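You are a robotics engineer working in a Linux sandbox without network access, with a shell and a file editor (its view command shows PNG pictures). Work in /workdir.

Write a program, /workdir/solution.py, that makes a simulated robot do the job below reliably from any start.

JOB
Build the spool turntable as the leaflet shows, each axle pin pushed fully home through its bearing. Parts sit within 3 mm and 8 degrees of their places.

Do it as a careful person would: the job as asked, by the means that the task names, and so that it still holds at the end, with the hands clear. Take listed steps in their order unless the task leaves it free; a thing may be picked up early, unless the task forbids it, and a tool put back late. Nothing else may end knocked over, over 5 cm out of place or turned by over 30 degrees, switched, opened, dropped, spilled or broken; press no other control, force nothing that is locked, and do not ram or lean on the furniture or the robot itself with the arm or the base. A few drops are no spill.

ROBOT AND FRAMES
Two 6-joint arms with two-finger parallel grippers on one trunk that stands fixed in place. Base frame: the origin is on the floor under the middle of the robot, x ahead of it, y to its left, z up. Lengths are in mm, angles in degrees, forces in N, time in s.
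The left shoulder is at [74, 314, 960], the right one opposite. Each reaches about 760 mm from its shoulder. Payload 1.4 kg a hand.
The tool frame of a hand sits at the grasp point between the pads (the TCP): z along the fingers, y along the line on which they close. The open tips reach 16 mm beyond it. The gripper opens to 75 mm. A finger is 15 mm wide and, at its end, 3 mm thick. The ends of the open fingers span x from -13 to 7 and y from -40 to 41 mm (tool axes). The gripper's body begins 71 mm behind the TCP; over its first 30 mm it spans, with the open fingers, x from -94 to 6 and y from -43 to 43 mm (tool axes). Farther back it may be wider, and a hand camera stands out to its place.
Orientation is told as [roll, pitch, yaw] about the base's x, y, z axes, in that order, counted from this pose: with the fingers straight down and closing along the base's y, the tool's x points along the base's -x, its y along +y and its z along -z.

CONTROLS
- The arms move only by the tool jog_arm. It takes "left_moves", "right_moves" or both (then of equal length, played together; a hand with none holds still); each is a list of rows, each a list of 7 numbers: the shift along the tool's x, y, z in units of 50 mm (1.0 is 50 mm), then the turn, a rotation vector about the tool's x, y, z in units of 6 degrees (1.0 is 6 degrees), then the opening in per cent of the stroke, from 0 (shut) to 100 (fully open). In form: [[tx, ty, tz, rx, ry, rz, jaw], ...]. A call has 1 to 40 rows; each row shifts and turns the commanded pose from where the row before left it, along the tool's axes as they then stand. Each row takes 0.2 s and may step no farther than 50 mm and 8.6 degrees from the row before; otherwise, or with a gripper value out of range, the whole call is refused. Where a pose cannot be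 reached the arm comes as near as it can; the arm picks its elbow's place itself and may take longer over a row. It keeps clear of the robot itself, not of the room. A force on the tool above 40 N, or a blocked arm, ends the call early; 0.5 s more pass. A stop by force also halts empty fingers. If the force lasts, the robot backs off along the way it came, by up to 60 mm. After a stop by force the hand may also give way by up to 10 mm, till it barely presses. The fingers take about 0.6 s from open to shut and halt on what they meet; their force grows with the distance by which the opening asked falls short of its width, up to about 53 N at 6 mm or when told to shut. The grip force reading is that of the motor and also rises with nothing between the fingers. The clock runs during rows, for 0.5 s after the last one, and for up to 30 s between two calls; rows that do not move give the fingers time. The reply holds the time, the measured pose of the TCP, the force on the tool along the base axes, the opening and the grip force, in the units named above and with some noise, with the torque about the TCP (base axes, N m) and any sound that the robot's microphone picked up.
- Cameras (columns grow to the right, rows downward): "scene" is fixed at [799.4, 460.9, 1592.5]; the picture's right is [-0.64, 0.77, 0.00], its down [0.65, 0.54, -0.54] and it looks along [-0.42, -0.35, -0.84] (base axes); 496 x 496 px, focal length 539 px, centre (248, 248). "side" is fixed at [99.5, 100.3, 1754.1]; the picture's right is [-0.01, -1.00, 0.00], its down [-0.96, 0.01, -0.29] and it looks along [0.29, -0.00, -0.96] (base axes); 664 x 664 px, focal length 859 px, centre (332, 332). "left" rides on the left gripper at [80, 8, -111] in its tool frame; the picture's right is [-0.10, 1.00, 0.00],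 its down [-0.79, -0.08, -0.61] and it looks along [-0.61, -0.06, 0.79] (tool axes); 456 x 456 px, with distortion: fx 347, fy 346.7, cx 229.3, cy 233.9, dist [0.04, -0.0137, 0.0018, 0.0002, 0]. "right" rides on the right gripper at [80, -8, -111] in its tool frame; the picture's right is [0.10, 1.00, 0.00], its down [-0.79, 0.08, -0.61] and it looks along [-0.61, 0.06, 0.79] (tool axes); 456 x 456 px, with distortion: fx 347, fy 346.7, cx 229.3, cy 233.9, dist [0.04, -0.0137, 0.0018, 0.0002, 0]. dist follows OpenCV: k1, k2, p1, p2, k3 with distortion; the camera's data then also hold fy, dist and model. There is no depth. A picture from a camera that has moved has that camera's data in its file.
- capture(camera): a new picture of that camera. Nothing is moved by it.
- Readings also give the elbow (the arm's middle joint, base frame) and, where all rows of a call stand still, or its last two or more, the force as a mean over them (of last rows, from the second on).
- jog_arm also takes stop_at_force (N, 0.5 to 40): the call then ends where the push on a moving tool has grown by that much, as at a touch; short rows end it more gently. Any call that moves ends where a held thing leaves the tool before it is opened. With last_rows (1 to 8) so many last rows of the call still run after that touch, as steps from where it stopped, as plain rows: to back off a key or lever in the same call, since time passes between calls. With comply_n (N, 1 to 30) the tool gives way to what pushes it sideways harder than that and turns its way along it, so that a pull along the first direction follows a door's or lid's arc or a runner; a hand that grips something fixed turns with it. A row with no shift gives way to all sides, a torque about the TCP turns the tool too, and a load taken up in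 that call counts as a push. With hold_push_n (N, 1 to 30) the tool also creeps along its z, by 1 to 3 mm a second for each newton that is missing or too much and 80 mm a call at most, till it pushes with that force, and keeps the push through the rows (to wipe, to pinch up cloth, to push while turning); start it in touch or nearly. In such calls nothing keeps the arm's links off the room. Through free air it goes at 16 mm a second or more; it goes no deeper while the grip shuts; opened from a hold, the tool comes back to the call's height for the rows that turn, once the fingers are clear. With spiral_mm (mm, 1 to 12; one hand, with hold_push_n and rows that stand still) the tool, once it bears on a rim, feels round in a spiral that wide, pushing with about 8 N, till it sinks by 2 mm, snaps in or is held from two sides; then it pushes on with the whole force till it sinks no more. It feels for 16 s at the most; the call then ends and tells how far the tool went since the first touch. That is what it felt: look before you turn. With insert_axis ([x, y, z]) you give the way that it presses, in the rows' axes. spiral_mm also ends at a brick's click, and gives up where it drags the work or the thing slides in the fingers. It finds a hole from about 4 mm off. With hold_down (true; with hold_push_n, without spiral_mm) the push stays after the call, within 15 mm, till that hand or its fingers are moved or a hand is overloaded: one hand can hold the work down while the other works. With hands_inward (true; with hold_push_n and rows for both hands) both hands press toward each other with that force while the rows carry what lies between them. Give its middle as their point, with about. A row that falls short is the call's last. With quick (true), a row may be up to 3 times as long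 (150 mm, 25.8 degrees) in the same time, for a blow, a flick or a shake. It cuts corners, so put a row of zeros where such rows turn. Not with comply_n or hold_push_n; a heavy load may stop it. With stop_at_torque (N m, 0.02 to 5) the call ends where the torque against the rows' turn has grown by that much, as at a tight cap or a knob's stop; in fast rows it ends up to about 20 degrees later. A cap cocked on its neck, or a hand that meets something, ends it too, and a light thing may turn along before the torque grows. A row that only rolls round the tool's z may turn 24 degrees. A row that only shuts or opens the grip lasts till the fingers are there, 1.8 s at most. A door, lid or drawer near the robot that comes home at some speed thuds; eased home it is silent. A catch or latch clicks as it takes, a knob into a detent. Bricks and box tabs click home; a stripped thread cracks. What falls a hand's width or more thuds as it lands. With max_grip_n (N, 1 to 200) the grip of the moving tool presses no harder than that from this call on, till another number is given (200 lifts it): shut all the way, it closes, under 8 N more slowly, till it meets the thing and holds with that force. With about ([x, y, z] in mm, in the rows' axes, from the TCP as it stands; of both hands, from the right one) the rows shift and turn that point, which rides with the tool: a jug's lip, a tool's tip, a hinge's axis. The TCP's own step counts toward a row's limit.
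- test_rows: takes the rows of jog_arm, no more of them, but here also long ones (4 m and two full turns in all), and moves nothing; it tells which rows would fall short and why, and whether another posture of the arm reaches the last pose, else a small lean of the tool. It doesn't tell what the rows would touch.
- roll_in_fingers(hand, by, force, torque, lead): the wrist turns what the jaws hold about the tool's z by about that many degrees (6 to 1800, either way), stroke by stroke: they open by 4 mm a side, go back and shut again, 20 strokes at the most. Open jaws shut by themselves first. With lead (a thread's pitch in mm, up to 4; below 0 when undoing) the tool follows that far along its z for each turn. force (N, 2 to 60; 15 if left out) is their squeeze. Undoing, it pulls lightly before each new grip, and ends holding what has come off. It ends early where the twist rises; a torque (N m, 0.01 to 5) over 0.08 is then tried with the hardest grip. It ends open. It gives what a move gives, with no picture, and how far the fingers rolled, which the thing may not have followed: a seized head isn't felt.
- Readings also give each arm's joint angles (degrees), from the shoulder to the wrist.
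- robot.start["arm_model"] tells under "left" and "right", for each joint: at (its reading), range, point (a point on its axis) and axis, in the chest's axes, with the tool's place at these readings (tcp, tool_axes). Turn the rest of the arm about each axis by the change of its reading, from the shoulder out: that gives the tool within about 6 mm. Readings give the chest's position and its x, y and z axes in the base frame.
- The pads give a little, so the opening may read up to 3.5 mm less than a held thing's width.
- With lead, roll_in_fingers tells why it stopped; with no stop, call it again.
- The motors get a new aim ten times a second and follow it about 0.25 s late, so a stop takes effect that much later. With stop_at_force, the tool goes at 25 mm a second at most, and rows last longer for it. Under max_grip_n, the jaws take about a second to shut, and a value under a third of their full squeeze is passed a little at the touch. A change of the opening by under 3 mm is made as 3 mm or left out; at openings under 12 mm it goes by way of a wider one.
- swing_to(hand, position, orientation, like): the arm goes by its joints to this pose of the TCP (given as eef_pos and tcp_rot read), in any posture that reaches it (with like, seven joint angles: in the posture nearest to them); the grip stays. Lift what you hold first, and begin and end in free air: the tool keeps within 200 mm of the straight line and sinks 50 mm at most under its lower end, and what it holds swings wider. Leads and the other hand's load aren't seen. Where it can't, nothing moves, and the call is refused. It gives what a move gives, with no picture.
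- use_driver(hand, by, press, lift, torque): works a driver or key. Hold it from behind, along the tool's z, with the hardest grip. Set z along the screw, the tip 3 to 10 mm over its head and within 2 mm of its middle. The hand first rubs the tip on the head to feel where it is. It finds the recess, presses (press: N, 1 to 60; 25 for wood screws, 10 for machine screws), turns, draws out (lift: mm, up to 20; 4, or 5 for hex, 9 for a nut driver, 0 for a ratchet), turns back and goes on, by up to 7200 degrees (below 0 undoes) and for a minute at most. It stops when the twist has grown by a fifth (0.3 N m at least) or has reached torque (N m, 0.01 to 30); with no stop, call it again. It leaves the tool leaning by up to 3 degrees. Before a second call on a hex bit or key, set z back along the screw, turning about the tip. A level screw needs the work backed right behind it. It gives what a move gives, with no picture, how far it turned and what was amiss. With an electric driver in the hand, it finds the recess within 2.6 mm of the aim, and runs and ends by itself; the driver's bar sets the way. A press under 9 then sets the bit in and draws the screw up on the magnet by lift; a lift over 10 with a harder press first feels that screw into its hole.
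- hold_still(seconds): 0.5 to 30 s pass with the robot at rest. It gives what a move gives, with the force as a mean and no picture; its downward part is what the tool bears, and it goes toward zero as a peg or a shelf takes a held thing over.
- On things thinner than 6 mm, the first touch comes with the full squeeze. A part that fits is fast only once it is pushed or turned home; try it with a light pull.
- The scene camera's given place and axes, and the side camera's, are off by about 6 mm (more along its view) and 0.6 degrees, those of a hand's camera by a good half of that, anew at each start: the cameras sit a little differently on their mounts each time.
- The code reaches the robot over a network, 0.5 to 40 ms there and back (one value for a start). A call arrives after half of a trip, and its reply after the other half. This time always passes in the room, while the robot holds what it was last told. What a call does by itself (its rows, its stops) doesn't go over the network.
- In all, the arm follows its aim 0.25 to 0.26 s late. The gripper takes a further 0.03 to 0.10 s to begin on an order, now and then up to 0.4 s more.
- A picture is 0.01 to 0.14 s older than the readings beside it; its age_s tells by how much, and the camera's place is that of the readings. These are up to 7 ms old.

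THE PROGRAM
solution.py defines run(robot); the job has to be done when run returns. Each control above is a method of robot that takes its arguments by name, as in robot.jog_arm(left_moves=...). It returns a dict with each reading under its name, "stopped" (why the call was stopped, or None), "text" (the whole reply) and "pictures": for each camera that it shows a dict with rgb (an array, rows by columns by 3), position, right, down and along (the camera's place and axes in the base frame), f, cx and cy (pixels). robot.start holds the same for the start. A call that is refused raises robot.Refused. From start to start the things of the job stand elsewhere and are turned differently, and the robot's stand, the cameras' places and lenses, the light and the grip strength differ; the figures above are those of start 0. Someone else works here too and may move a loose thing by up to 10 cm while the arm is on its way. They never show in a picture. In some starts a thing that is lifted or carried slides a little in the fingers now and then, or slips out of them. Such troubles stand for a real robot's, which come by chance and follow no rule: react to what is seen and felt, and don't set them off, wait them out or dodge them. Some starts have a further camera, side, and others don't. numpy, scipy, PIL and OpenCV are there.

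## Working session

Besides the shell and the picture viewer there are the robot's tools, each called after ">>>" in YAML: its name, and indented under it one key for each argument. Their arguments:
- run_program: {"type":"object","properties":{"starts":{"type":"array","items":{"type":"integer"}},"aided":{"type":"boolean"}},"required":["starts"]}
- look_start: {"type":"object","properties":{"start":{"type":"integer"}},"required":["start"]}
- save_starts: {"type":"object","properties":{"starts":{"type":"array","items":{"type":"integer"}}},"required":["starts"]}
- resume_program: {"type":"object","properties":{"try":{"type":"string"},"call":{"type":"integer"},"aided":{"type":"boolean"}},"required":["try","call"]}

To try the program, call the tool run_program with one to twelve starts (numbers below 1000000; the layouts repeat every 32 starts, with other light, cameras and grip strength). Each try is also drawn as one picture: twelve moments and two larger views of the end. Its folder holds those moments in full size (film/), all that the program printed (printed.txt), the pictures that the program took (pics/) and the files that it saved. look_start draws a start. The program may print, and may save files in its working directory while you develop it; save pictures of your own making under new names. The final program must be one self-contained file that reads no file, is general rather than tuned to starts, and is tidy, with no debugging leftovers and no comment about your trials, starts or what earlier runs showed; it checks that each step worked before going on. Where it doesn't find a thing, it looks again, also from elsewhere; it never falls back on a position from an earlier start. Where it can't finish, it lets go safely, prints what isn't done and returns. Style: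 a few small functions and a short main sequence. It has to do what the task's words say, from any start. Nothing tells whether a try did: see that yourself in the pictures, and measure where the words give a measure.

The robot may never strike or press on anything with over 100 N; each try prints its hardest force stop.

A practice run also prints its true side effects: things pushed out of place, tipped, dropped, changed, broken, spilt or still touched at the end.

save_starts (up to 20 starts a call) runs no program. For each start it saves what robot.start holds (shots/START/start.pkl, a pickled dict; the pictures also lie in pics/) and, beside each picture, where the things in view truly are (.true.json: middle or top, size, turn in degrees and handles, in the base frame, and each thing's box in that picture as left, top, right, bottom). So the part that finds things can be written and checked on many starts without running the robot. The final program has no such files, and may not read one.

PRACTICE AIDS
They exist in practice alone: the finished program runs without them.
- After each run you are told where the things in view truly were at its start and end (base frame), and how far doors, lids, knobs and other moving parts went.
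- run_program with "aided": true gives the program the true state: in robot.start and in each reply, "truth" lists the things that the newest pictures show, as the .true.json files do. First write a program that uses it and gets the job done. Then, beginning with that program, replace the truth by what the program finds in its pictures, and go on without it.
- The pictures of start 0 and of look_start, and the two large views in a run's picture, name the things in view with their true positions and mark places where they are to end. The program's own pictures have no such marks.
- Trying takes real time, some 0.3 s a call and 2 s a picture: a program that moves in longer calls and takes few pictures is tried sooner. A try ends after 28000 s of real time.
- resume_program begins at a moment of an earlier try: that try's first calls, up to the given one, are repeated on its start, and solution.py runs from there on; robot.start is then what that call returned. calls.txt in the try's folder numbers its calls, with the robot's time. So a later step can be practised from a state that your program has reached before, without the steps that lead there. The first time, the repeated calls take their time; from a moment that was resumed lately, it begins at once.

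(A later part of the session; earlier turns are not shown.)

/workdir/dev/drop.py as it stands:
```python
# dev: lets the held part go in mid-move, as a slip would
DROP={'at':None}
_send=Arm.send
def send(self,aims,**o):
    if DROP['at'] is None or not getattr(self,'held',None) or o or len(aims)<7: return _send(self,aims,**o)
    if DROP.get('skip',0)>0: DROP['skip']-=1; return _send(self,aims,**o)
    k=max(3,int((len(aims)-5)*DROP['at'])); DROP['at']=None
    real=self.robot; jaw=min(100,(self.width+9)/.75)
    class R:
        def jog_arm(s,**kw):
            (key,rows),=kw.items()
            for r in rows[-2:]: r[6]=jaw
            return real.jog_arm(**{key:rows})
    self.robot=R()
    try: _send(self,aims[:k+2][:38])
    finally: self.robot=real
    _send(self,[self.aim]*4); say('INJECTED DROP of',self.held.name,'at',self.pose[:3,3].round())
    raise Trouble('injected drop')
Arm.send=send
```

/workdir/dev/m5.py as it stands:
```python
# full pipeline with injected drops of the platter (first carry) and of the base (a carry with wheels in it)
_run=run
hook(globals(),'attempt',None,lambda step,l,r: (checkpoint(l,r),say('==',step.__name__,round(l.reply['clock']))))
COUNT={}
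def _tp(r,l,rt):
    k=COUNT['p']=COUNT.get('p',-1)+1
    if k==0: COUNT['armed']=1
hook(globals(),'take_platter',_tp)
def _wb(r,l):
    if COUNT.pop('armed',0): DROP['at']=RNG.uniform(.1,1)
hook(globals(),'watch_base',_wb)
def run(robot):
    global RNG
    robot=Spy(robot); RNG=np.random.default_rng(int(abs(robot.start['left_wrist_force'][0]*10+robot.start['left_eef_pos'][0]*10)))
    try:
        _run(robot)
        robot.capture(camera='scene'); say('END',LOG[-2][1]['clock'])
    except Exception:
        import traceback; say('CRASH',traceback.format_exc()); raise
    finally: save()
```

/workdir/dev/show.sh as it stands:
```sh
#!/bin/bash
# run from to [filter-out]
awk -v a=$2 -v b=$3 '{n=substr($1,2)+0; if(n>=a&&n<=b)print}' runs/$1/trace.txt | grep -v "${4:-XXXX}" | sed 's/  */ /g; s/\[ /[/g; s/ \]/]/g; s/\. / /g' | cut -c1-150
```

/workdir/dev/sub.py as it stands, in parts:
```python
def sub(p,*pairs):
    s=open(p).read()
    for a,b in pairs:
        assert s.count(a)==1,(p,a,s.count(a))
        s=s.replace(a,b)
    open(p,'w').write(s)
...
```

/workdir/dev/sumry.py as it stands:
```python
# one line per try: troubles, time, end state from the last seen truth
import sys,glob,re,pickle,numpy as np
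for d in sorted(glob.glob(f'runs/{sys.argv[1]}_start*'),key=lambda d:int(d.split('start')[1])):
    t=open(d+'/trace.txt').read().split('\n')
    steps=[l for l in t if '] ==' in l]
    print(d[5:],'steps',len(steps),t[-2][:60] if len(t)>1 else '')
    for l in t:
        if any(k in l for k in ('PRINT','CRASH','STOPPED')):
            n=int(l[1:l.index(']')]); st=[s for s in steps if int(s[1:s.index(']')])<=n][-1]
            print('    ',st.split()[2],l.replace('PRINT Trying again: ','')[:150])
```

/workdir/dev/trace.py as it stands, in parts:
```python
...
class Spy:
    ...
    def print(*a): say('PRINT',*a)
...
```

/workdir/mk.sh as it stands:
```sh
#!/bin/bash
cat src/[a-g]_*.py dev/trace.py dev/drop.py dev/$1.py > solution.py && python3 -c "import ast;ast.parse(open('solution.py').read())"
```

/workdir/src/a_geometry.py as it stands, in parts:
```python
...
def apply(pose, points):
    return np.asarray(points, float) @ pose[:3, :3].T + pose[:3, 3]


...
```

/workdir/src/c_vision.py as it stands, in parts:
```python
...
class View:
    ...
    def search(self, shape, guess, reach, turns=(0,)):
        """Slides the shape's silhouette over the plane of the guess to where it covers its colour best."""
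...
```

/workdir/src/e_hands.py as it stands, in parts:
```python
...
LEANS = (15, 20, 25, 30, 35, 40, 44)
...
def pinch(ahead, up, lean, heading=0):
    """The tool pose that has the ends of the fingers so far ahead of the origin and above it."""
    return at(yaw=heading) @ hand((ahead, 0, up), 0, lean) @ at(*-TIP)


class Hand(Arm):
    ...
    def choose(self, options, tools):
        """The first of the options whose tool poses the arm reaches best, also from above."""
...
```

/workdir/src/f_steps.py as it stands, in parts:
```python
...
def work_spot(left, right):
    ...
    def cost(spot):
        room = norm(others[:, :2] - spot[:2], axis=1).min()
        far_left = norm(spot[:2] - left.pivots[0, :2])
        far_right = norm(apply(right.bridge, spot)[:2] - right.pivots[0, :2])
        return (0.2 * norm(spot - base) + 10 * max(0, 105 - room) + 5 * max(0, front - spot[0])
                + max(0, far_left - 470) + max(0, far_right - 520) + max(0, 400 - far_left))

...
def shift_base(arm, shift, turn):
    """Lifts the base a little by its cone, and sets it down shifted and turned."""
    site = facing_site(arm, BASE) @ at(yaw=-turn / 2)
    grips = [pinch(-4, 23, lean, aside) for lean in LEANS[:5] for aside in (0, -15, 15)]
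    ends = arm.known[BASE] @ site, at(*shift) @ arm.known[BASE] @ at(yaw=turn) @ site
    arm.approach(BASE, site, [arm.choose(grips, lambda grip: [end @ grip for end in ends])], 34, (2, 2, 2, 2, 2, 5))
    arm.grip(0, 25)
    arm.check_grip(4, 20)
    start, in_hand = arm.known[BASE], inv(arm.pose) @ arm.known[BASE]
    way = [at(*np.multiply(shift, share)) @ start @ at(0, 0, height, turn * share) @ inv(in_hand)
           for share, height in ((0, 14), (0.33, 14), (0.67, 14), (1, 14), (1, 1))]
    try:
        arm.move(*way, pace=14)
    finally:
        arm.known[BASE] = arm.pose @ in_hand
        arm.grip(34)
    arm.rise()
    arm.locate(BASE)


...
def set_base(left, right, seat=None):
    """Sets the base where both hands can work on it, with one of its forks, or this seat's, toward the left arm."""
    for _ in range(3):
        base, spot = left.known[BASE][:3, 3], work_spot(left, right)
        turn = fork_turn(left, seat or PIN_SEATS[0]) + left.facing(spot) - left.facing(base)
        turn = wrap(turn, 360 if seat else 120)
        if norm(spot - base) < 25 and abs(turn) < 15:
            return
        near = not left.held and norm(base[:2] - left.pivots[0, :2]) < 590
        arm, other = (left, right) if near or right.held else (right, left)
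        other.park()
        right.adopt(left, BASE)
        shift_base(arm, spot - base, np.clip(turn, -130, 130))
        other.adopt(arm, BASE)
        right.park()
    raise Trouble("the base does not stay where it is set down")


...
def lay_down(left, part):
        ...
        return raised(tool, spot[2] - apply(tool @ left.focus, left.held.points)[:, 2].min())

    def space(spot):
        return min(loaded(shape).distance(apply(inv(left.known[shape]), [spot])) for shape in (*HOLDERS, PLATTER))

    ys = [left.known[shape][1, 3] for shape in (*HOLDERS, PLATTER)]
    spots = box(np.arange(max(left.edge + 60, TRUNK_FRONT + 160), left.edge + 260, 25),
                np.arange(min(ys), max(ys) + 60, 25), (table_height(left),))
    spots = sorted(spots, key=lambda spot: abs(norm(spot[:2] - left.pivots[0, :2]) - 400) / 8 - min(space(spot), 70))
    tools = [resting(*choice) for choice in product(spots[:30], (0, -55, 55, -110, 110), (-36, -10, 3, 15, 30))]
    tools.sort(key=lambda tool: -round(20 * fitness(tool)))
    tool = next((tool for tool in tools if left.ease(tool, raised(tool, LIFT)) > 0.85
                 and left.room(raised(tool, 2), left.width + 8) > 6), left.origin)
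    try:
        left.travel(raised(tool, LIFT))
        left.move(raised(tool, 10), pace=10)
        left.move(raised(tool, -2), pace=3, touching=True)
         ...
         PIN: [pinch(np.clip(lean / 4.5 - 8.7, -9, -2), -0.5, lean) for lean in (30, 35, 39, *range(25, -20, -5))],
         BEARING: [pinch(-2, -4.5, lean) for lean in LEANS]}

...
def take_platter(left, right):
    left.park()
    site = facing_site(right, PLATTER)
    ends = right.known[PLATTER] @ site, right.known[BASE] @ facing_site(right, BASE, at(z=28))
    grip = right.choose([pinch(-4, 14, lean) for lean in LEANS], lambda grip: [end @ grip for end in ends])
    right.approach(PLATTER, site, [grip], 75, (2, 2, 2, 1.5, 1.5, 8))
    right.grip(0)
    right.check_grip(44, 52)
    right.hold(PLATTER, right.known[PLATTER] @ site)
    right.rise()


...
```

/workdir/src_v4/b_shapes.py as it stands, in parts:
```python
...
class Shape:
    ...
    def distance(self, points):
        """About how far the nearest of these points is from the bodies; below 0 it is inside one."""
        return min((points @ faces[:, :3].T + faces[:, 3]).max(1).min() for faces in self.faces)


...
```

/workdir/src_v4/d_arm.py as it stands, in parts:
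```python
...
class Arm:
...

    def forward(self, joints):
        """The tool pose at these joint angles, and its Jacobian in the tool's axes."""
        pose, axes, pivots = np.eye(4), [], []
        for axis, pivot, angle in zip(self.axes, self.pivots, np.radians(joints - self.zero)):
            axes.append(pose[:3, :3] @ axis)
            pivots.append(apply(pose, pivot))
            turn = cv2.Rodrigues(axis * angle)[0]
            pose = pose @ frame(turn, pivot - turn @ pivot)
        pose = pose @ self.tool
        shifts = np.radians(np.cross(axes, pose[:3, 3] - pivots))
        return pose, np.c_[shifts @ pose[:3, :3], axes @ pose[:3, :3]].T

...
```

>>> run_program:
  starts: [3524,3525,3530,3532,3535,3537,3540,3541,3542,3546,3547,3548]
  aided: true

```text
start 3524: the program ran to its end; ended at 811 s after 384 calls; force stops 0; side effects: none; picture: runs/027_start3524/film.png
truly, at the start (base frame, mm): teal turntable base middle [488.0, -52.0, 748.0], turned 88.0 degrees; skate bearing middle [613.0, 248.0, 750.0], turned -149.0 degrees; yellow axle pin middle [521.0, 260.0, 745.0], turned -110.0 degrees; skate bearing middle [610.0, 202.0, 750.0], turned -150.0 degrees; yellow axle pin middle [505.0, 217.0, 745.0], turned -110.0 degrees; skate bearing middle [607.0, 156.0, 750.0], turned -150.0 degrees; yellow axle pin middle [489.0, 173.0, 745.0], turned -110.0 degrees; skate bearing middle [605.0, 112.0, 751.0], turned -93.0 degrees; orange spool platter middle [495.0, -223.0, 746.0], turned 99.0 degrees; knurled collar middle [450.0, 700.0, 736.0], turned -90.0 degrees; blue silicone sock middle [520.0, 650.0, 744.0], turned -90.0 degrees; red scrap tray middle [560.0, 520.0, 741.0], turned -90.0 degrees; orange cooling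 duct middle [610.0, 660.0, 748.0], turned -90.0 degrees; pin board middle [505.0, 217.0, 736.0], turned -110.0 degrees
truly, at the end (base frame, mm): teal turntable base middle [457.0, 39.0, 748.0], turned 179.0 degrees; skate bearing middle [497.0, 61.0, 747.0], turned -61.0 degrees; yellow axle pin middle [503.0, 64.0, 747.0], turned 117.0 degrees; skate bearing middle [418.0, 63.0, 746.0], turned -121.0 degrees; yellow axle pin middle [412.0, 67.0, 746.0], turned -123.0 degrees; skate bearing middle [456.0, -7.0, 746.0], turned 177.0 degrees; yellow axle pin middle [455.0, -14.0, 747.0], turned -2.0 degrees; skate bearing middle [457.0, 39.0, 761.0], turned -113.0 degrees; orange spool platter middle [457.0, 39.0, 774.0], turned 129.0 degrees; pin board middle [505.0, 217.0, 736.0], turned -110.0 degrees; red scrap tray middle [560.0, 520.0, 741.0], turned -90.0 degrees; bearing stand middle [607.0, 181.0, 741.0], turned -95.0 degrees

start 3525: the program ran to its end; ended at 724 s after 337 calls; force stops 0; side effects: none; picture: runs/027_start3525/film.png
truly, at the start (base frame, mm): teal turntable base middle [492.0, -71.0, 748.0], turned 126.0 degrees; skate bearing middle [637.0, 228.0, 750.0], turned -147.0 degrees; yellow axle pin middle [458.0, 224.0, 745.0], turned -108.0 degrees; skate bearing middle [635.0, 183.0, 750.0], turned -148.0 degrees; yellow axle pin middle [444.0, 181.0, 745.0], turned -108.0 degrees; skate bearing middle [634.0, 137.0, 750.0], turned -148.0 degrees; yellow axle pin middle [429.0, 137.0, 745.0], turned -108.0 degrees; skate bearing middle [633.0, 93.0, 751.0], turned -92.0 degrees; orange spool platter middle [508.0, -286.0, 746.0], turned -157.0 degrees; pin board middle [443.0, 181.0, 736.0],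 turned -108.0 degrees; bearing stand middle [635.0, 161.0, 741.0], turned -92.0 degrees; turntable leaflet middle [779.0, 185.0, 863.0], turned -90.0 degrees
truly, at the end (base frame, mm): teal turntable base middle [450.0, -7.0, 748.0], turned 50.0 degrees; skate bearing middle [442.0, -53.0, 746.0], turned -9.0 degrees; yellow axle pin middle [441.0, -59.0, 747.0], turned -10.0 degrees; skate bearing middle [415.0, 22.0, 746.0], turned 50.0 degrees; yellow axle pin middle [409.0, 27.0, 746.0], turned -131.0 degrees; skate bearing middle [493.0, 9.0, 746.0], turned -70.0 degrees; yellow axle pin middle [500.0, 11.0, 747.0], turned 112.0 degrees; skate bearing middle [450.0, -7.0, 761.0], turned -110.0 degrees; orange spool platter middle [450.0, -7.0, 774.0], turned -124.0 degrees; pin board middle [443.0, 181.0, 736.0], turned -108.0 degrees; red scrap tray middle [560.0, 520.0, 741.0], turned -90.0 degrees; blue silicone sock middle [520.0, 650.0, 744.0], turned -90.0 degrees; knurled collar middle [450.0, 700.0, 736.0], turned -90.0 degrees

start 3530: the program ran to its end; ended at 822 s after 383 calls; force stops 0; side effects: none; picture: runs/027_start3530/film.png
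truly, at the start (base frame, mm): teal turntable base middle [575.0, -143.0, 748.0], turned -94.0 degrees; skate bearing middle [589.0, 179.0, 750.0], turned -167.0 degrees; yellow axle pin middle [435.0, 160.0, 745.0], turned -113.0 degrees; skate bearing middle [573.0, 136.0, 750.0], turned -168.0 degrees; yellow axle pin middle [417.0, 118.0, 745.0], turned -113.0 degrees; skate bearing middle [556.0, 93.0, 750.0], turned -168.0 degrees; yellow axle pin middle [399.0, 75.0, 745.0], turned -113.0 degrees; skate bearing middle [541.0, 52.0, 751.0], turned -111.0 degrees; orange spool platter middle [502.0, -337.0, 746.0], turned -105.0 degrees; knurled collar middle [450.0, 650.0, 736.0], turned -90.0 degrees; blue silicone sock middle [520.0, 600.0, 744.0], turned -90.0 degrees; red scrap tray middle [560.0, 470.0, 741.0], turned -90.0 degrees; orange cooling duct middle [610.0, 610.0, 748.0], turned -90.0 degrees; pin board middle [417.0, 118.0, 736.0], turned -113.0 degrees
truly, at the end (base frame, mm): teal turntable base middle [439.0, -52.0, 748.0], turned 52.0 degrees; skate bearing middle [403.0, -24.0, 746.0], turned 52.0 degrees; yellow axle pin middle [488.0, -32.0, 746.0], turned 110.0 degrees; skate bearing middle [481.0, -35.0, 746.0], turned 112.0 degrees; yellow axle pin middle [397.0, -20.0, 746.0], turned -129.0 degrees; skate bearing middle [433.0, -97.0, 746.0], turned 172.0 degrees; yellow axle pin middle [432.0, -105.0, 746.0], turned -7.0 degrees; skate bearing middle [439.0, -52.0, 761.0], turned -127.0 degrees; orange spool platter middle [438.0, -52.0, 774.0], turned -67.0 degrees; pin board middle [417.0, 118.0, 736.0], turned -113.0 degrees; red scrap tray middle [560.0, 470.0, 741.0], turned -90.0 degrees

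start 3532: the program ran to its end; ended at 689 s after 324 calls; force stops 0; side effects: none; picture: runs/027_start3532/film.png
truly, at the start (base frame, mm): teal turntable base middle [522.0, 68.0, 748.0], turned 89.0 degrees; skate bearing middle [607.0, 317.0, 750.0], turned -156.0 degrees; yellow axle pin middle [497.0, 328.0, 745.0], turned -96.0 degrees; skate bearing middle [599.0, 271.0, 750.0], turned -157.0 degrees; yellow axle pin middle [493.0, 283.0, 745.0], turned -96.0 degrees; skate bearing middle [591.0, 226.0, 750.0], turned -157.0 degrees; yellow axle pin middle [488.0, 237.0, 745.0], turned -96.0 degrees; skate bearing middle [583.0, 183.0, 751.0], turned -100.0 degrees; orange spool platter middle [518.0, -133.0, 746.0], turned 143.0 degrees; pin board middle [492.0, 283.0, 736.0], turned -96.0 degrees; bearing stand middle [595.0, 250.0, 741.0], turned -100.0 degrees
truly, at the end (base frame, mm): teal turntable base middle [500.0, 49.0, 748.0], turned -175.0 degrees; skate bearing middle [459.0, 68.0, 746.0], turned -115.0 degrees; yellow axle pin middle [544.0, 79.0, 747.0], turned 125.0 degrees; skate bearing middle [538.0, 75.0, 747.0], turned 126.0 degrees; yellow axle pin middle [453.0, 72.0, 747.0], turned -116.0 degrees; skate bearing middle [504.0, 3.0, 746.0], turned -175.0 degrees; yellow axle pin middle [504.0, -5.0, 746.0], turned 1.0 degrees; skate bearing middle [500.0, 49.0, 761.0], turned -116.0 degrees; orange spool platter middle [501.0, 49.0, 774.0], turned 162.0 degrees; pin board middle [492.0, 283.0, 736.0], turned -96.0 degrees; bearing stand middle [593.0, 250.0, 741.0], turned -101.0 degrees

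start 3535: the program ran to its end; ended at 870 s after 421 calls; force stops 0; side effects: none; picture: runs/027_start3535/film.png
truly, at the start (base frame, mm): teal turntable base middle [537.0, 15.0, 748.0], turned 29.0 degrees; skate bearing middle [583.0, 331.0, 750.0], turned -147.0 degrees; yellow axle pin middle [486.0, 255.0, 745.0], turned -115.0 degrees; skate bearing middle [582.0, 285.0, 750.0], turned -148.0 degrees; yellow axle pin middle [467.0, 213.0, 745.0], turned -115.0 degrees; skate bearing middle [580.0, 239.0, 750.0], turned -148.0 degrees; yellow axle pin middle [447.0, 171.0, 745.0], turned -115.0 degrees; skate bearing middle [579.0, 195.0, 751.0], turned -92.0 degrees; orange spool platter middle [555.0, -168.0, 746.0], turned 165.0 degrees; pin board middle [466.0, 213.0, 736.0], turned -115.0 degrees; knurled collar middle [500.0, 750.0, 736.0], turned -90.0 degrees; red scrap tray middle [610.0, 570.0, 741.0], turned -90.0 degrees
truly, at the end (base frame, mm): teal turntable base middle [495.0, 1.0, 748.0], turned 172.0 degrees; skate bearing middle [459.0, 29.0, 746.0], turned 52.0 degrees; yellow axle pin middle [544.0, 21.0, 746.0], turned 113.0 degrees; skate bearing middle [537.0, 18.0, 746.0], turned 113.0 degrees; yellow axle pin middle [453.0, 34.0, 746.0], turned -126.0 degrees; skate bearing middle [489.0, -44.0, 746.0], turned -8.0 degrees; yellow axle pin middle [488.0, -51.0, 746.0], turned -8.0 degrees; skate bearing middle [495.0, 1.0, 761.0], turned -114.0 degrees; orange spool platter middle [496.0, 1.0, 774.0], turned -175.0 degrees; pin board middle [466.0, 213.0, 736.0], turned -115.0 degrees; bearing stand middle [581.0, 265.0, 741.0], turned -92.0 degrees; red scrap tray middle [610.0, 570.0,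 741.0], turned -90.0 degrees

start 3537: the program ran to its end; ended at 693 s after 322 calls; force stops 0; side effects: none; picture: runs/027_start3537/film.png
truly, at the start (base frame, mm): teal turntable base middle [465.0, 146.0, 748.0], turned 110.0 degrees; skate bearing middle [660.0, 279.0, 750.0], turned -168.0 degrees; yellow axle pin middle [478.0, 389.0, 745.0], turned -90.0 degrees; skate bearing middle [643.0, 236.0, 750.0], turned -168.0 degrees; yellow axle pin middle [478.0, 343.0, 745.0], turned -90.0 degrees; skate bearing middle [626.0, 193.0, 750.0], turned -169.0 degrees; yellow axle pin middle [478.0, 297.0, 745.0], turned -90.0 degrees; skate bearing middle [609.0, 152.0, 751.0], turned -112.0 degrees; orange spool platter middle [523.0, -93.0, 746.0], turned 27.0 degrees; pin board middle [477.0, 343.0, 736.0], turned -90.0 degrees
truly, at the end (base frame, mm): teal turntable base middle [490.0, 80.0, 748.0], turned -176.0 degrees; skate bearing middle [528.0, 105.0, 746.0], turned -57.0 degrees; yellow axle pin middle [534.0, 109.0, 746.0], turned 122.0 degrees; skate bearing middle [449.0, 100.0, 747.0], turned -116.0 degrees; yellow axle pin middle [442.0, 103.0, 747.0], turned -116.0 degrees; skate bearing middle [493.0, 34.0, 746.0], turned -177.0 degrees; yellow axle pin middle [493.0, 27.0, 746.0], turned 1.0 degrees; skate bearing middle [490.0, 80.0, 761.0], turned -128.0 degrees; orange spool platter middle [489.0, 80.0, 774.0], turned 44.0 degrees; pin board middle [477.0, 343.0, 736.0], turned -90.0 degrees

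start 3540: the program ran to its end; ended at 1047 s after 446 calls; force stops 0; side effects: none; picture: runs/027_start3540/film.png
truly, at the start (base frame, mm): teal turntable base middle [515.0, -32.0, 748.0], turned -64.0 degrees; skate bearing middle [557.0, 327.0, 750.0], turned -152.0 degrees; yellow axle pin middle [398.0, 332.0, 745.0], turned -57.0 degrees; skate bearing middle [552.0, 281.0, 750.0], turned -153.0 degrees; yellow axle pin middle [423.0, 293.0, 745.0], turned -57.0 degrees; skate bearing middle [547.0, 235.0, 750.0], turned -154.0 degrees; yellow axle pin middle [448.0, 255.0, 745.0], turned -57.0 degrees; skate bearing middle [542.0, 191.0, 751.0], turned -97.0 degrees; orange spool platter middle [521.0, -234.0, 746.0], turned 80.0 degrees; pin board middle [422.0, 293.0, 736.0], turned -57.0 degrees; bearing stand middle [549.0, 259.0, 741.0], turned -97.0 degrees
truly, at the end (base frame, mm): teal turntable base middle [452.0, 32.0, 748.0], turned 178.0 degrees; skate bearing middle [413.0, 56.0, 746.0], turned 58.0 degrees; yellow axle pin middle [450.0, -21.0, 746.0], turned -3.0 degrees; skate bearing middle [450.0, -14.0, 746.0], turned 178.0 degrees; yellow axle pin middle [407.0, 60.0, 747.0], turned -122.0 degrees; skate bearing middle [492.0, 53.0, 746.0], turned -62.0 degrees; yellow axle pin middle [499.0, 57.0, 746.0], turned 118.0 degrees; skate bearing middle [452.0, 32.0, 761.0], turned -115.0 degrees; orange spool platter middle [452.0, 32.0, 774.0], turned 112.0 degrees; pin board middle [422.0, 293.0, 736.0], turned -57.0 degrees; bearing stand middle [548.0, 259.0, 741.0], turned -97.0 degrees; red scrap tray middle [560.0, 620.0, 741.0], turned -90.0 degrees

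start 3541: the program ran to its end; ended at 609 s after 283 calls; force stops 0; side effects: none; picture: runs/027_start3541/film.png
truly, at the start (base frame, mm): teal turntable base middle [538.0, 36.0, 748.0], turned -158.0 degrees; skate bearing middle [666.0, 208.0, 750.0], turned -146.0 degrees; yellow axle pin middle [456.0, 279.0, 745.0], turned -64.0 degrees; skate bearing middle [666.0, 162.0, 750.0], turned -146.0 degrees; yellow axle pin middle [476.0, 237.0, 745.0], turned -64.0 degrees; skate bearing middle [666.0, 116.0, 750.0], turned -147.0 degrees; yellow axle pin middle [496.0, 196.0, 745.0], turned -64.0 degrees; skate bearing middle [666.0, 72.0, 751.0], turned -90.0 degrees; orange spool platter middle [529.0, -253.0, 746.0], turned -23.0 degrees; pin board middle [476.0, 237.0, 736.0], turned -64.0 degrees; bearing stand middle [666.0, 140.0, 741.0], turned -90.0 degrees
truly, at the end (base frame, mm): teal turntable base middle [495.0, 32.0, 748.0], turned 58.0 degrees; skate bearing middle [494.0, -14.0, 746.0], turned -2.0 degrees; yellow axle pin middle [493.0, -21.0, 747.0], turned -4.0 degrees; skate bearing middle [456.0, 56.0, 746.0], turned 58.0 degrees; yellow axle pin middle [450.0, 59.0, 747.0], turned -121.0 degrees; skate bearing middle [535.0, 54.0, 746.0], turned -62.0 degrees; yellow axle pin middle [542.0, 57.0, 747.0], turned 117.0 degrees; skate bearing middle [495.0, 32.0, 761.0], turned -101.0 degrees; orange spool platter middle [494.0, 32.0, 774.0], turned 9.0 degrees; pin board middle [476.0, 237.0, 736.0], turned -64.0 degrees

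start 3542: the program ran to its end; ended at 755 s after 354 calls; force stops 0; side effects: none; picture: runs/027_start3542/film.png
truly, at the start (base frame, mm): teal turntable base middle [493.0, -44.0, 748.0], turned -33.0 degrees; skate bearing middle [617.0, 287.0, 750.0], turned -141.0 degrees; yellow axle pin middle [474.0, 185.0, 745.0], turned -94.0 degrees; skate bearing middle [621.0, 241.0, 750.0], turned -141.0 degrees; yellow axle pin middle [471.0, 140.0, 745.0], turned -94.0 degrees; skate bearing middle [625.0, 195.0, 750.0], turned -142.0 degrees; yellow axle pin middle [468.0, 94.0, 745.0], turned -94.0 degrees; skate bearing middle [629.0, 151.0, 751.0], turned -85.0 degrees; orange spool platter middle [528.0, -281.0, 746.0], turned -23.0 degrees; knurled collar middle [450.0, 700.0, 736.0], turned -90.0 degrees; red scrap tray middle [560.0, 520.0, 741.0], turned -90.0 degrees; blue silicone sock middle [520.0, 650.0, 744.0], turned -90.0 degrees; pin board middle [470.0, 140.0, 736.0], turned -94.0 degrees
truly, at the end (base frame, mm): teal turntable base middle [479.0, -37.0, 748.0], turned 48.0 degrees; skate bearing middle [523.0, -23.0, 746.0], turned -72.0 degrees; yellow axle pin middle [529.0, -21.0, 747.0], turned 109.0 degrees; skate bearing middle [444.0, -7.0, 746.0], turned -131.0 degrees; yellow axle pin middle [440.0, -2.0, 746.0], turned -134.0 degrees; skate bearing middle [470.0, -82.0, 746.0], turned 168.0 degrees; yellow axle pin middle [469.0, -89.0, 746.0], turned -11.0 degrees; skate bearing middle [479.0, -37.0, 761.0], turned -108.0 degrees; orange spool platter middle [479.0, -37.0, 774.0], turned 8.0 degrees; pin board middle [470.0, 140.0, 736.0], turned -94.0 degrees; red scrap tray middle [560.0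, 520.0, 741.0], turned -90.0 degrees; blue silicone sock middle [520.0, 650.0, 744.0], turned -90.0 degrees

start 3546: the program ran to its end; ended at 759 s after 354 calls; force stops 0; side effects: none; picture: runs/027_start3546/film.png
truly, at the start (base frame, mm): teal turntable base middle [533.0, 36.0, 748.0], turned -61.0 degrees; skate bearing middle [588.0, 336.0, 750.0], turned -136.0 degrees; yellow axle pin middle [453.0, 343.0, 745.0], turned -76.0 degrees; skate bearing middle [596.0, 290.0, 750.0], turned -137.0 degrees; yellow axle pin middle [464.0, 299.0, 745.0], turned -76.0 degrees; skate bearing middle [603.0, 245.0, 750.0], turned -138.0 degrees; yellow axle pin middle [476.0, 254.0, 745.0], turned -76.0 degrees; skate bearing middle [610.0, 202.0, 751.0], turned -81.0 degrees; orange spool platter middle [572.0, -215.0, 746.0], turned -58.0 degrees; pin board middle [464.0, 299.0, 736.0], turned -76.0 degrees
truly, at the end (base frame, mm): teal turntable base middle [502.0, 27.0, 748.0], turned 59.0 degrees; skate bearing middle [463.0, 51.0, 746.0], turned -121.0 degrees; yellow axle pin middle [548.0, 54.0, 746.0], turned 121.0 degrees; skate bearing middle [543.0, 50.0, 746.0], turned -62.0 degrees; yellow axle pin middle [457.0, 54.0, 746.0], turned -118.0 degrees; skate bearing middle [502.0, -18.0, 746.0], turned 179.0 degrees; yellow axle pin middle [502.0, -25.0, 746.0], turned 0.0 degrees; skate bearing middle [502.0, 27.0, 761.0], turned -104.0 degrees; orange spool platter middle [502.0, 27.0, 774.0], turned -32.0 degrees; pin board middle [464.0, 299.0, 736.0], turned -76.0 degrees; bearing stand middle [596.0, 270.0, 741.0], turned -81.0 degrees

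start 3547: the program ran to its end; ended at 861 s after 408 calls; force stops 0; side effects: none; picture: runs/027_start3547/film.png
truly, at the start (base frame, mm): teal turntable base middle [447.0, -74.0, 748.0], turned -106.0 degrees; skate bearing middle [590.0, 264.0, 750.0], turned -150.0 degrees; yellow axle pin middle [453.0, 210.0, 745.0], turned -76.0 degrees; skate bearing middle [586.0, 218.0, 750.0], turned -151.0 degrees; yellow axle pin middle [464.0, 165.0, 745.0], turned -76.0 degrees; skate bearing middle [582.0, 172.0, 750.0], turned -152.0 degrees; yellow axle pin middle [475.0, 121.0, 745.0], turned -76.0 degrees; skate bearing middle [578.0, 129.0, 751.0], turned -95.0 degrees; orange spool platter middle [541.0, -279.0, 746.0], turned 70.0 degrees; knurled collar middle [450.0, 700.0, 736.0], turned -90.0 degrees; red scrap tray middle [560.0, 520.0, 741.0], turned -90.0 degrees; blue silicone sock middle [520.0, 650.0, 744.0], turned -90.0 degrees; pin board middle [464.0, 165.0, 736.0], turned -76.0 degrees
truly, at the end (base frame, mm): teal turntable base middle [451.0, -14.0, 748.0], turned 171.0 degrees; skate bearing middle [444.0, -59.0, 746.0], turned -9.0 degrees; yellow axle pin middle [443.0, -66.0, 746.0], turned -8.0 degrees; skate bearing middle [416.0, 15.0, 747.0], turned -129.0 degrees; yellow axle pin middle [410.0, 20.0, 747.0], turned -131.0 degrees; skate bearing middle [494.0, 2.0, 746.0], turned -69.0 degrees; yellow axle pin middle [500.0, 5.0, 746.0], turned 112.0 degrees; skate bearing middle [451.0, -14.0, 761.0], turned -117.0 degrees; orange spool platter middle [451.0, -14.0, 774.0], turned 104.0 degrees; pin board middle [464.0, 165.0, 736.0], turned -76.0 degrees; red scrap tray middle [560.0,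 520.0, 741.0], turned -90.0 degrees; bearing stand middle [581.0, 197.0, 741.0], turned -96.0 degrees; blue silicone sock middle [520.0, 650.0, 744.0], turned -90.0 degrees; knurled collar middle [450.0, 700.0, 736.0], turned -90.0 degrees

start 3548: the program ran to its end; ended at 745 s after 351 calls; force stops 0; side effects: none; picture: runs/027_start3548/film.png
truly, at the start (base frame, mm): teal turntable base middle [532.0, -97.0, 748.0], turned -51.0 degrees; skate bearing middle [620.0, 184.0, 750.0], turned -179.0 degrees; yellow axle pin middle [462.0, 159.0, 745.0], turned -88.0 degrees; skate bearing middle [595.0, 146.0, 750.0], turned 180.0 degrees; yellow axle pin middle [463.0, 113.0, 745.0], turned -88.0 degrees; skate bearing middle [569.0, 108.0, 750.0], turned 179.0 degrees; yellow axle pin middle [464.0, 67.0, 745.0], turned -88.0 degrees; skate bearing middle [545.0, 71.0, 751.0], turned -124.0 degrees; orange spool platter middle [476.0, -342.0, 746.0], turned -34.0 degrees; knurled collar middle [450.0, 650.0, 736.0], turned -90.0 degrees; blue silicone sock middle [520.0, 600.0, 744.0], turned -90.0 degrees; red scrap tray middle [560.0, 470.0, 741.0], turned -90.0 degrees; pin board middle [462.0, 113.0, 736.0], turned -88.0 degrees; orange cooling duct middle [610.0, 610.0, 748.0], turned -90.0 degrees
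truly, at the end (base frame, mm): teal turntable base middle [459.0, -53.0, 748.0], turned 166.0 degrees; skate bearing middle [426.0, -21.0, 746.0], turned 46.0 degrees; yellow axle pin middle [446.0, -105.0, 746.0], turned -15.0 degrees; skate bearing middle [448.0, -98.0, 746.0], turned 166.0 degrees; yellow axle pin middle [421.0, -16.0, 746.0], turned -136.0 degrees; skate bearing middle [503.0, -40.0, 746.0], turned -74.0 degrees; yellow axle pin middle [510.0, -38.0, 746.0], turned 106.0 degrees; skate bearing middle [459.0, -53.0, 761.0], turned -142.0 degrees; orange spool platter middle [459.0, -53.0, 774.0], turned 3.0 degrees; red scrap tray middle [560.0, 470.0, 741.0], turned -90.0 degrees; pin board middle [462.0, 113.0, 736.0], turned -88.0 degrees; knurled collar middle [450.0, 650.0, 736.0], turned -90.0 degrees; blue silicone sock middle [520.0, 600.0, 744.0], turned -90.0 degrees
```

```bash
cd /workdir && cp -r src src_v5; python3 dev/sumry.py 027 | cut -c1-130; cat > dev/verify.py <<'E'
# end state from the last truth of aided tries
import sys,glob,pickle,numpy as np
for d in sorted(glob.glob(f'runs/{sys.argv[1]}_start*')):
    L=pickle.load(open(d+'/log.pkl','rb')); T=L[-1][1].get('truth') or []
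    g=lambda n:[t for t in T if n in t['name']]
    if not g('teal'): print(d,'no base in view'); continue
    b=np.array(g('teal')[0]['centre']); r=lambda t:round(float(np.hypot(*(np.array(t['centre'])-b)[:2])),1)
    print(d[5:],'pins',[(r(t),int(t['centre'][2])) for t in g('axle')],'brg',[(r(t),int(t['centre'][2]),t['tilt']) for t in g('skate')],'plat',[(r(t),int(t['centre'][2]),t['tilt']) for t in g('platter')])
E
python3 dev/verify.py 027
```

```text
027_start3524 steps 4 [384] END 810.8
027_start3525 steps 4 [337] END 724.0
     fit_wheels [16]    STOPPED jog_arm stopped in row 5 (left hand): the held thing left the tool; the commanded pose is now the 
     fit_wheels [17] stopped in row 5 (left hand): the held thing left the tool; the commanded pose is now the measured one.
027_start3530 steps 4 [383] END 821.6
     fit_pins [136]    STOPPED jog_arm stopped in row 4 (left hand): the held thing left the tool; the commanded pose is now the m
     fit_pins [137] stopped in row 4 (left hand): the held thing left the tool; the commanded pose is now the measured one.
     fit_pins [152]    STOPPED jog_arm stopped in row 5 (left hand): the held thing left the tool; the commanded pose is now the m
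     fit_pins [153] stopped in row 5 (left hand): the held thing left the tool; the commanded pose is now the measured one.
     fit_pins [169]    STOPPED jog_arm stopped in row 5 (left hand): the held thing left the tool; the commanded pose is now the m
     fit_pins [170] stopped in row 5 (left hand): the held thing left the tool; the commanded pose is now the measured one.
027_start3532 steps 4 [324] END 689.1
027_start3535 steps 4 [421] END 870.0
027_start3537 steps 4 [322] END 693.0
     fit_wheels [69]    STOPPED jog_arm stopped in row 10 (left hand): the held thing left the tool; the commanded pose is now the
     fit_wheels [69] stopped in row 10 (left hand): the held thing left the tool; the commanded pose is now the measured one.
     fit_wheels [74] the upright bearing was in its seat after all.
027_start3540 steps 4 [446] END 1046.6
     fit_wheels [16]    STOPPED jog_arm stopped in row 4 (left hand): the held thing left the tool; the commanded pose is now the 
     fit_wheels [17] stopped in row 4 (left hand): the held thing left the tool; the commanded pose is now the measured one.
     fit_wheels [86] the left hand missed its grip.
027_start3541 steps 4 [283] END 609.1
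027_start3542 steps 4 [354] END 754.7
     fit_pins [124]    STOPPED jog_arm stopped in row 6 (left hand): the held thing left the tool; the commanded pose is now the m
     fit_pins [125] stopped in row 6 (left hand): the held thing left the tool; the commanded pose is now the measured one.
     fit_pins [177]    STOPPED jog_arm stopped in row 6 (left hand): the held thing left the tool; the commanded pose is now the m
     fit_pins [178] stopped in row 6 (left hand): the held thing left the tool; the commanded pose is now the measured one.
027_start3546 steps 4 [354] END 759.2
027_start3547 steps 4 [408] END 861.0
027_start3548 steps 4 [351] END 745.1
027_start3524 pins [(52.4, 747), (53.0, 746), (53.0, 747)] brg [(45.7, 747, 90), (45.8, 746, 90), (46.0, 746, 90), (0.0, 761, 0)] plat [(0.0, 774, 0)]
027_start3525 pins [(52.8, 747), (53.3, 746), (53.1, 747)] brg [(46.7, 746, 90), (45.5, 746, 90), (45.9, 746, 90), (0.0, 761, 0)] plat [(0.0, 774, 0)]
027_start3530 pins [(52.9, 746), (52.8, 746), (53.5, 746)] brg [(45.6, 746, 90), (45.3, 746, 90), (45.4, 746, 90), (0.0, 761, 0)] plat [(1.0, 774, 0)]
027_start3532 pins [(53.3, 747), (52.3, 747), (54.1, 746)] brg [(45.2, 746, 90), (46.0, 747, 90), (46.2, 746, 90), (0.0, 761, 0)] plat [(1.0, 774, 0)]
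027_start3535 pins [(52.9, 746), (53.4, 746), (52.5, 746)] brg [(45.6, 746, 90), (45.3, 746, 90), (45.4, 746, 90), (0.0, 761, 0)] plat [(1.0, 774, 0)]
027_start3537 pins [(52.7, 746), (53.2, 747), (53.1, 746)] brg [(45.5, 746, 90), (45.6, 747, 90), (46.1, 746, 90), (0.0, 761, 0)] plat [(1.0, 774, 0)]
027_start3540 pins [(53.0, 746), (53.0, 747), (53.2, 746)] brg [(45.8, 746, 90), (46.0, 746, 90), (45.2, 746, 90), (0.0, 761, 0)] plat [(0.0, 774, 0)]
027_start3541 pins [(53.0, 747), (52.5, 747), (53.2, 747)] brg [(46.0, 746, 90), (45.8, 746, 90), (45.7, 746, 90), (0.0, 761, 0)] plat [(1.0, 774, 0)]
027_start3542 pins [(52.5, 747), (52.4, 746), (53.0, 746)] brg [(46.2, 746, 90), (46.1, 746, 90), (45.9, 746, 90), (0.0, 761, 0)] plat [(0.0, 774, 0)]
027_start3546 pins [(53.3, 746), (52.5, 746), (52.0, 746)] brg [(45.8, 746, 90), (47.0, 746, 90), (45.0, 746, 90), (0.0, 761, 0)] plat [(0.0, 774, 0)]
027_start3547 pins [(52.6, 746), (53.3, 747), (52.6, 746)] brg [(45.5, 746, 90), (45.5, 747, 90), (45.9, 746, 90), (0.0, 761, 0)] plat [(0.0, 774, 0)]
027_start3548 pins [(53.6, 746), (53.0, 746), (53.2, 746)] brg [(46.0, 746, 90), (46.3, 746, 90), (45.9, 746, 90), (0.0, 761, 0)] plat [(0.0, 774, 0)]
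```

```bash
cd /workdir && python3 - <<'E'
import glob,re,pickle,numpy as np
for d in sorted(glob.glob('runs/02[5-7]_start*')):
    t=open(d+'/trace.txt').read().split('\n'); out=[]
    for i,l in enumerate(t):
        if '= shift_base' in l:
            s='';
            for m in t[i+1:i+60]:
                if 'steered' in m: z=re.search(r'\[([^\]]*)\] lean (\d+)',m[6:]); s=f"z{float(z.group(1).split()[2]):+.1f} l{z.group(2)}"
                if re.search(r'grip \w+ 0 ->',m): s+=' w'+m.split('-> ')[1].replace(' ','/')
                if 'STOPPED' in m: s+=' DROP'+re.search(r'row (\d+)',m).group(1)
                if re.search(r'grip \w+ 34 ->',m) and 'w' in s: break
            out.append(s)
    print(d[5:],' | '.join(out))
E
./dev/show.sh 027_start3540 60 100 "nudge\|held\|miss \[" | head -50
```

```text
025_start3411 z-0.5 l16 w14.0/23.1
025_start3414 z+0.7 l25 w12.4/20.1 | z-0.4 l20 w13.2/23.6 | z-0.7 l15 w13.5/23.4 | z-1.1 l15 w13.9/21.0 | z+1.4 l15 w12.8/17.9
025_start3415 z-0.9 l15 w13.7/21.8
025_start3419 z+0.2 l20 w13.3/21.8 | z-0.6 l15 w14.0/22.1 | z+0.6 l15 w13.3/25.6
025_start3421 z+1.1 l15 w12.5/23.8 | z-0.8 l15 w13.4/21.3 | z-0.4 l15 w13.0/23.0
025_start3422 z-1.8 l15 w13.8/22.5 | z+1.1 l15 w12.8/18.7 | z+0.5 l15 w13.1/22.6
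026_start3301 z+0.3 l30 w12.2/24.4 | z+1.0 l15 w12.9/23.3
026_start3322 z-1.0 l25 w14.0/22.9
026_start3326 z+0.1 l15 w13.3/17.3 | z-0.5 l15 w13.7/24.3 | z-0.8 l15 w13.7/24.0
026_start3443 z-0.1 l15 w13.2/18.3 | z-0.1 l15 w13.2/18.3 | z+0.9 l15 w13.0/23.4 | z-1.3 l15 w13.9/23.5
026_start3447 z-0.8 l15 w13.1/23.9 DROP13 | z+0.9 l15 w12.3/25.9 | z+0.6 l15 w12.7/24.1
026_start3450 z-1.4 l25 w13.2/24.6 | z+0.3 l15 w13.2/17.8
027_start3524 z+0.5 l20 w13.1/23.6 | z-0.9 l15 w13.8/22.0 | z+0.6 l15 w12.8/25.6
027_start3525 z+0.4 l30 w12.2/19.4 DROP5 | z+0.2 l30 w11.9/20.4 | z+0.8 l15 w12.6/25.2 | z-0.8 l15 w12.9/25.0
027_start3530 z+1.7 l20 w12.3/20.7 | z+0.6 l35 w12.0/21.5 DROP4 | z-1.5 l35 w13.0/23.7 DROP5 | z-1.1 l35 w13.0/24.9 DROP5 | z+1.3 l35 w12.2/21.4 | z+0.2 l30 w12.8/18.0
027_start3532 z-1.2 l20 w13.3/25.7 | z-0.3 l20 w13.2/23.5 | z-0.3 l25 w13.1/18.0
027_start3535 z-0.6 l25 w13.2/25.9 | z+0.9 l25 w12.9/18.3 | z-0.4 l25 w13.2/22.7
027_start3537 z-0.0 l15 w13.2/25.3 | z-0.3 l15 w13.5/24.0 | z-0.2 l15 w13.5/23.6
027_start3540 z+0.7 l30 w12.2/22.1 DROP4 | z+0.2 l30 w0.0/33.7 | z-1.3 l20 w13.3/24.9 | z-1.5 l15 w13.7/24.4 | z-0.1 l15 w13.3/23.2
027_start3541 z+0.1 l25 w12.9/22.7 | z+0.2 l25 w12.7/24.3 | z-0.7 l25 w13.1/22.0
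027_start3542 z-0.3 l25 w13.0/23.4 | z+0.2 l25 w12.5/20.0 DROP6 | z+0.0 l25 w12.7/17.9 | z+0.4 l30 w12.5/19.3 DROP6 | z-0.8 l25 w13.3/24.1
027_start3546 z+0.0 l25 w13.2/17.7 | z-1.0 l30 w13.2/24.6 | z-0.9 l25 w13.2/25.6
027_start3547 z-1.6 l20 w13.8/22.1 | z+0.5 l15 w13.2/25.4 | z+1.1 l15 w12.8/18.6
027_start3548 z+0.5 l20 w12.5/24.1 | z+1.3 l30 w12.5/19.3 | z+0.1 l30 w12.5/23.7
[60] track base q0.83 [550.1 -46.5 724.3 0.1 -0 27.1] moved [-0.5 1.4 -0.1 0.1 -0 -0.1]
[68] track base q0.84 [549.7 -45.5 724.2 -0 0 27.1] moved [0.1 1.1 -0.2 -0 0 0.]
[76] track base q0.84 [547.5 -43.3 723.8 0 -0 27.1] moved [-1 3 -0.3 0 -0 0.]
[84] track base q0.82 [547.8 -43.3 724.3 -0 0 27.1] moved [0.3 -0.2 0.5 -0 0 -0.]
[84] steered [-2.6 -0.2 0.2 0.3 -0.3 -0.5] lean 30 j3 38
[85] grip left 0 -> 0.0 33.7
[86] grip left 35 -> 34.9 0.1
[86] TROUBLE in shift_base : the left hand missed its grip
[86] PRINT Trying again: the left hand missed its grip.
[88] = shift_base ['right', array([-90., 80., 0.]), np.float64(-1.0)]
[89] grip right 34 -> 33.8 0.0
[91] track base q0.81 [544 -45.1 735.9 0.9 -0.2 26.5] moved [-4.5 10.4 7 0.9 -0.2 0.7]
[93] track base q0.85 [544.2 -46.6 735.4 -0 0.1 26.5] moved [-0.2 0 -0.3 -0 0.1 -0.]
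[100] track base q0.82 [544.3 -47.1 735.8 0 -0.1 26.3] moved [-0.3 -0.5 0.3 0 -0.1 -0.1]
[100] steered [-0.7 0.4 -1.3 0 0.1 -0.3] lean 20 j3 62
```

```bash
cd /workdir && python3 - <<'E'
exec(open('dev/sub.py').read())
sub('src/f_steps.py',
('grips = [pinch(-4, 23, lean, aside) for lean in LEANS[:5]','grips = [pinch(lean / 5 - 7, 24.5 - lean / 10, lean, aside) for lean in LEANS[:5]'),
('BEARING: [pinch(-2, -4.5, lean) for lean in LEANS]}','BEARING: [pinch(lean / 15 - 3, -4.5, lean) for lean in LEANS]}'),
('''    grip = right.choose([pinch(-4, 14, lean) for lean in LEANS], lambda grip: [end @ grip for end in ends])
''','''    grips = [pinch(lean / 10 - 5.5, 14, lean) for lean in LEANS]
    grip = right.choose(grips, lambda grip: [end @ grip for end in ends])
'''),
('''        near = not left.held and norm(base[:2] - left.pivots[0, :2]) < 590
''','''        near = not left.held and left.distance(base) < max(500, right.distance(base))
'''),
('''        far_left = norm(spot[:2] - left.pivots[0, :2])
        far_right = norm(apply(right.bridge, spot)[:2] - right.pivots[0, :2])
''','''        far_left, far_right = left.distance(spot), right.distance(apply(right.bridge, spot))
'''),
('abs(norm(spot[:2] - left.pivots[0, :2]) - 400) / 8','abs(left.distance(spot) - 400) / 8'))
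sub('src/d_arm.py',
('''    def forward(self, joints):''','''    def distance(self, place):
        return norm(np.subtract(place[:2], self.pivots[0, :2]))

    def forward(self, joints):'''))
E
grep -c "= shift_base" runs/027_*/trace.txt | tr '\n' ' '; grep -h "==\|= shift_base" runs/027_start3535/trace.txt runs/027_start3547/trace.txt | cut -c1-100; ./dev/show.sh 027_start3535 300 421 "nudge\|held\|track" | grep "offset\|=\|steered" | head -50
```

```text
runs/027_start3524/trace.txt:3 runs/027_start3525/trace.txt:4 runs/027_start3530/trace.txt:6 runs/027_start3532/trace.txt:3 runs/027_start3535/trace.txt:3 runs/027_start3537/trace.txt:3 runs/027_start3540/trace.txt:5 runs/027_start3541/trace.txt:3 runs/027_start3542/trace.txt:5 runs/027_start3546/trace.txt:3 runs/027_start3547/trace.txt:3 runs/027_start3548/trace.txt:3 [0] == fit_wheels 0
[11] = shift_base ['left', array([-40., -10.,   0.]), np.float64(24.0)]
[125] == fit_pins 256
[150] = shift_base ['left', array([0., 0., 0.]), np.float64(-119.0)]
[195] = shift_base ['left', array([0., 0., 0.]), np.float64(-121.0)]
[316] == fit_bearing 673
[349] == fit_platter 740
[0] == fit_wheels 0
[9] = shift_base ['left', array([10., 60.,  0.]), np.float64(38.0)]
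[109] == fit_pins 227
[159] = shift_base ['left', array([-10.,   0.,   0.]), np.float64(118.0)]
[214] = shift_base ['left', array([10.,  0.,  0.]), np.float64(122.0)]
[353] == fit_bearing 748
[378] == fit_platter 798
[302] steered [0 0.6 0.1 0.2 -0.1 -0.1] lean 25 j3 58
[307] = squeeze_pin ['left', '', np.float64(1.0)]
[310] = squeeze_pin ['left', '', np.float64(1.0)]
[313] = squeeze_pin ['left', '', np.float64(1.0)]
[316] == fit_bearing 673
[316] = fetch ['left', 'flat bearing']
[324] steered [-0.2 1.1 0.2 0.5 0 0.3] lean 20 j3 68
[328] = lower ['left', 'left', '', '']
[329] offset [2.8 -0.6 59.8 2.1 0.7 -0.] true [3 0 60.5]
[331] offset [0.5 -0.4 36.3 0.1 -0.5 0.] true [1 0 36.5]
[333] offset [-1.5 1.6 21.2 -0 0.2 0.] true [-1 2 21.5]
[335] offset [2.1 -0.1 13.4 -0.1 -0.3 0.] true [2 1 13.5]
[338] offset [0 1 13.1 -0.1 -0.2 -0.] true [0 2 13.5]
[340] offset [-0.4 0.4 13.3 -0.4 -0.1 -0.] true [0 1 13.5]
[342] offset [0.8 -1.3 8.3 -0.4 -0.2 0.] true [0 -1 8.5]
[344] offset [0.1 -0.1 3.7 0 0.1 -0.] true [0 0 4.5]
[346] offset [0.4 -0.3 -0.2 0.1 0.3 0.] true [1 0 0.5]
[349] == fit_platter 740
[349] = take_platter ['left', 'right']
[358] steered [1.6 -0.6 -0.2 -0.1 -0.1 0.] lean 20 j3 72
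[360] = watch_base ['left']
[364] = lower ['right', 'left', '', '']
[365] offset [-4.9 1.9 51.7 -1 0.2 -0.] true [-4 2 51.]
[367] offset [0.5 -1.8 34.2 0.1 -0 -0.] true [0 -1 34.]
[369] offset [0.2 -0.3 18.6 0.3 -0 -0.] true [0 0 19.]
[371] offset [0.3 0.8 11.5 0.2 -0.2 -0.] true [0 1 11.]
[373] offset [1.2 1.1 7 0.3 -0.4 -0.] true [0 2 7.]
[375] offset [1.3 1 7 0.3 -0.4 -0.] true [1 2 7.]
[377] offset [1.5 0.9 6.9 0.1 -0.3 -0.] true [0 2 7.]
[378] offset [1.6 0.9 6.9 0.2 -0.4 -0.] true [0 2 7.]
[380] offset [-1.5 -0.7 27 -0.5 0.5 -0.] true [-3 0 27.]
[382] offset [1.1 1.4 21.5 0.4 -0.3 0.] true [-1 2 21.]
[384] offset [-1.8 -1.5 8.7 -0.2 0.4 -0.] true [-3 0 9.]
[391] offset [1.4 1.3 10.5 0.4 -0.4 0.] true [0 2 11.]
[394] offset [0.3 -0.5 10.3 -0.1 -0.1 0.] true [-2 1 11.]
[396] offset [2.5 2.1 8.2 0.5 -0.6 0.] true [1 3 8.]
[398] offset [3 1.7 8.7 0.4 -0.7 0.] true [2 3 9.]
[400] offset [3 1.3 7.1 0.3 -0.7 0.] true [1 2 7.]
[401] offset [3 1.5 7.1 0.3 -0.7 0.] true [1 2 7.]
[403] offset [1.7 1.7 38 0.1 -0.4 0.] true [0 2 38.]
[405] offset [0.4 0.6 22.7 0.3 -0.6 0.] true [-1 1 22.]
[407] offset [2.5 0.3 11.4 0.2 -0.1 -0.] true [1 1 11.]
[411] offset [0.5 -1.3 10.7 0 0.4 -0.] true [-1 -1 11.]
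[413] offset [1.2 -0.2 2.4 -0.2 0.4 0.] true [1 0 2.]
[415] offset [1 0.1 0.2 -0.1 0.1 0.] true [1 0 0.]
[418] offset [1.4 -0.4 -0.5 -0.5 -0.2 0.] true [1 0 0.]
```

```bash
cd /workdir; sed -e "s/if COUNT.pop('armed',0): DROP\['at'\]=RNG.uniform(.1,1)/if COUNT.pop('armed',0): DROP['at']=RNG.uniform(.6,1); DROP['skip']=int(RNG.uniform()<.3)/" dev/m5.py > dev/m6.py; grep -n "armed" dev/m6.py; ./mk.sh m6
```

```text
7:    if k==0: COUNT['armed']=1
10:    if COUNT.pop('armed',0): DROP['at']=RNG.uniform(.6,1); DROP['skip']=int(RNG.uniform()<.3)
```

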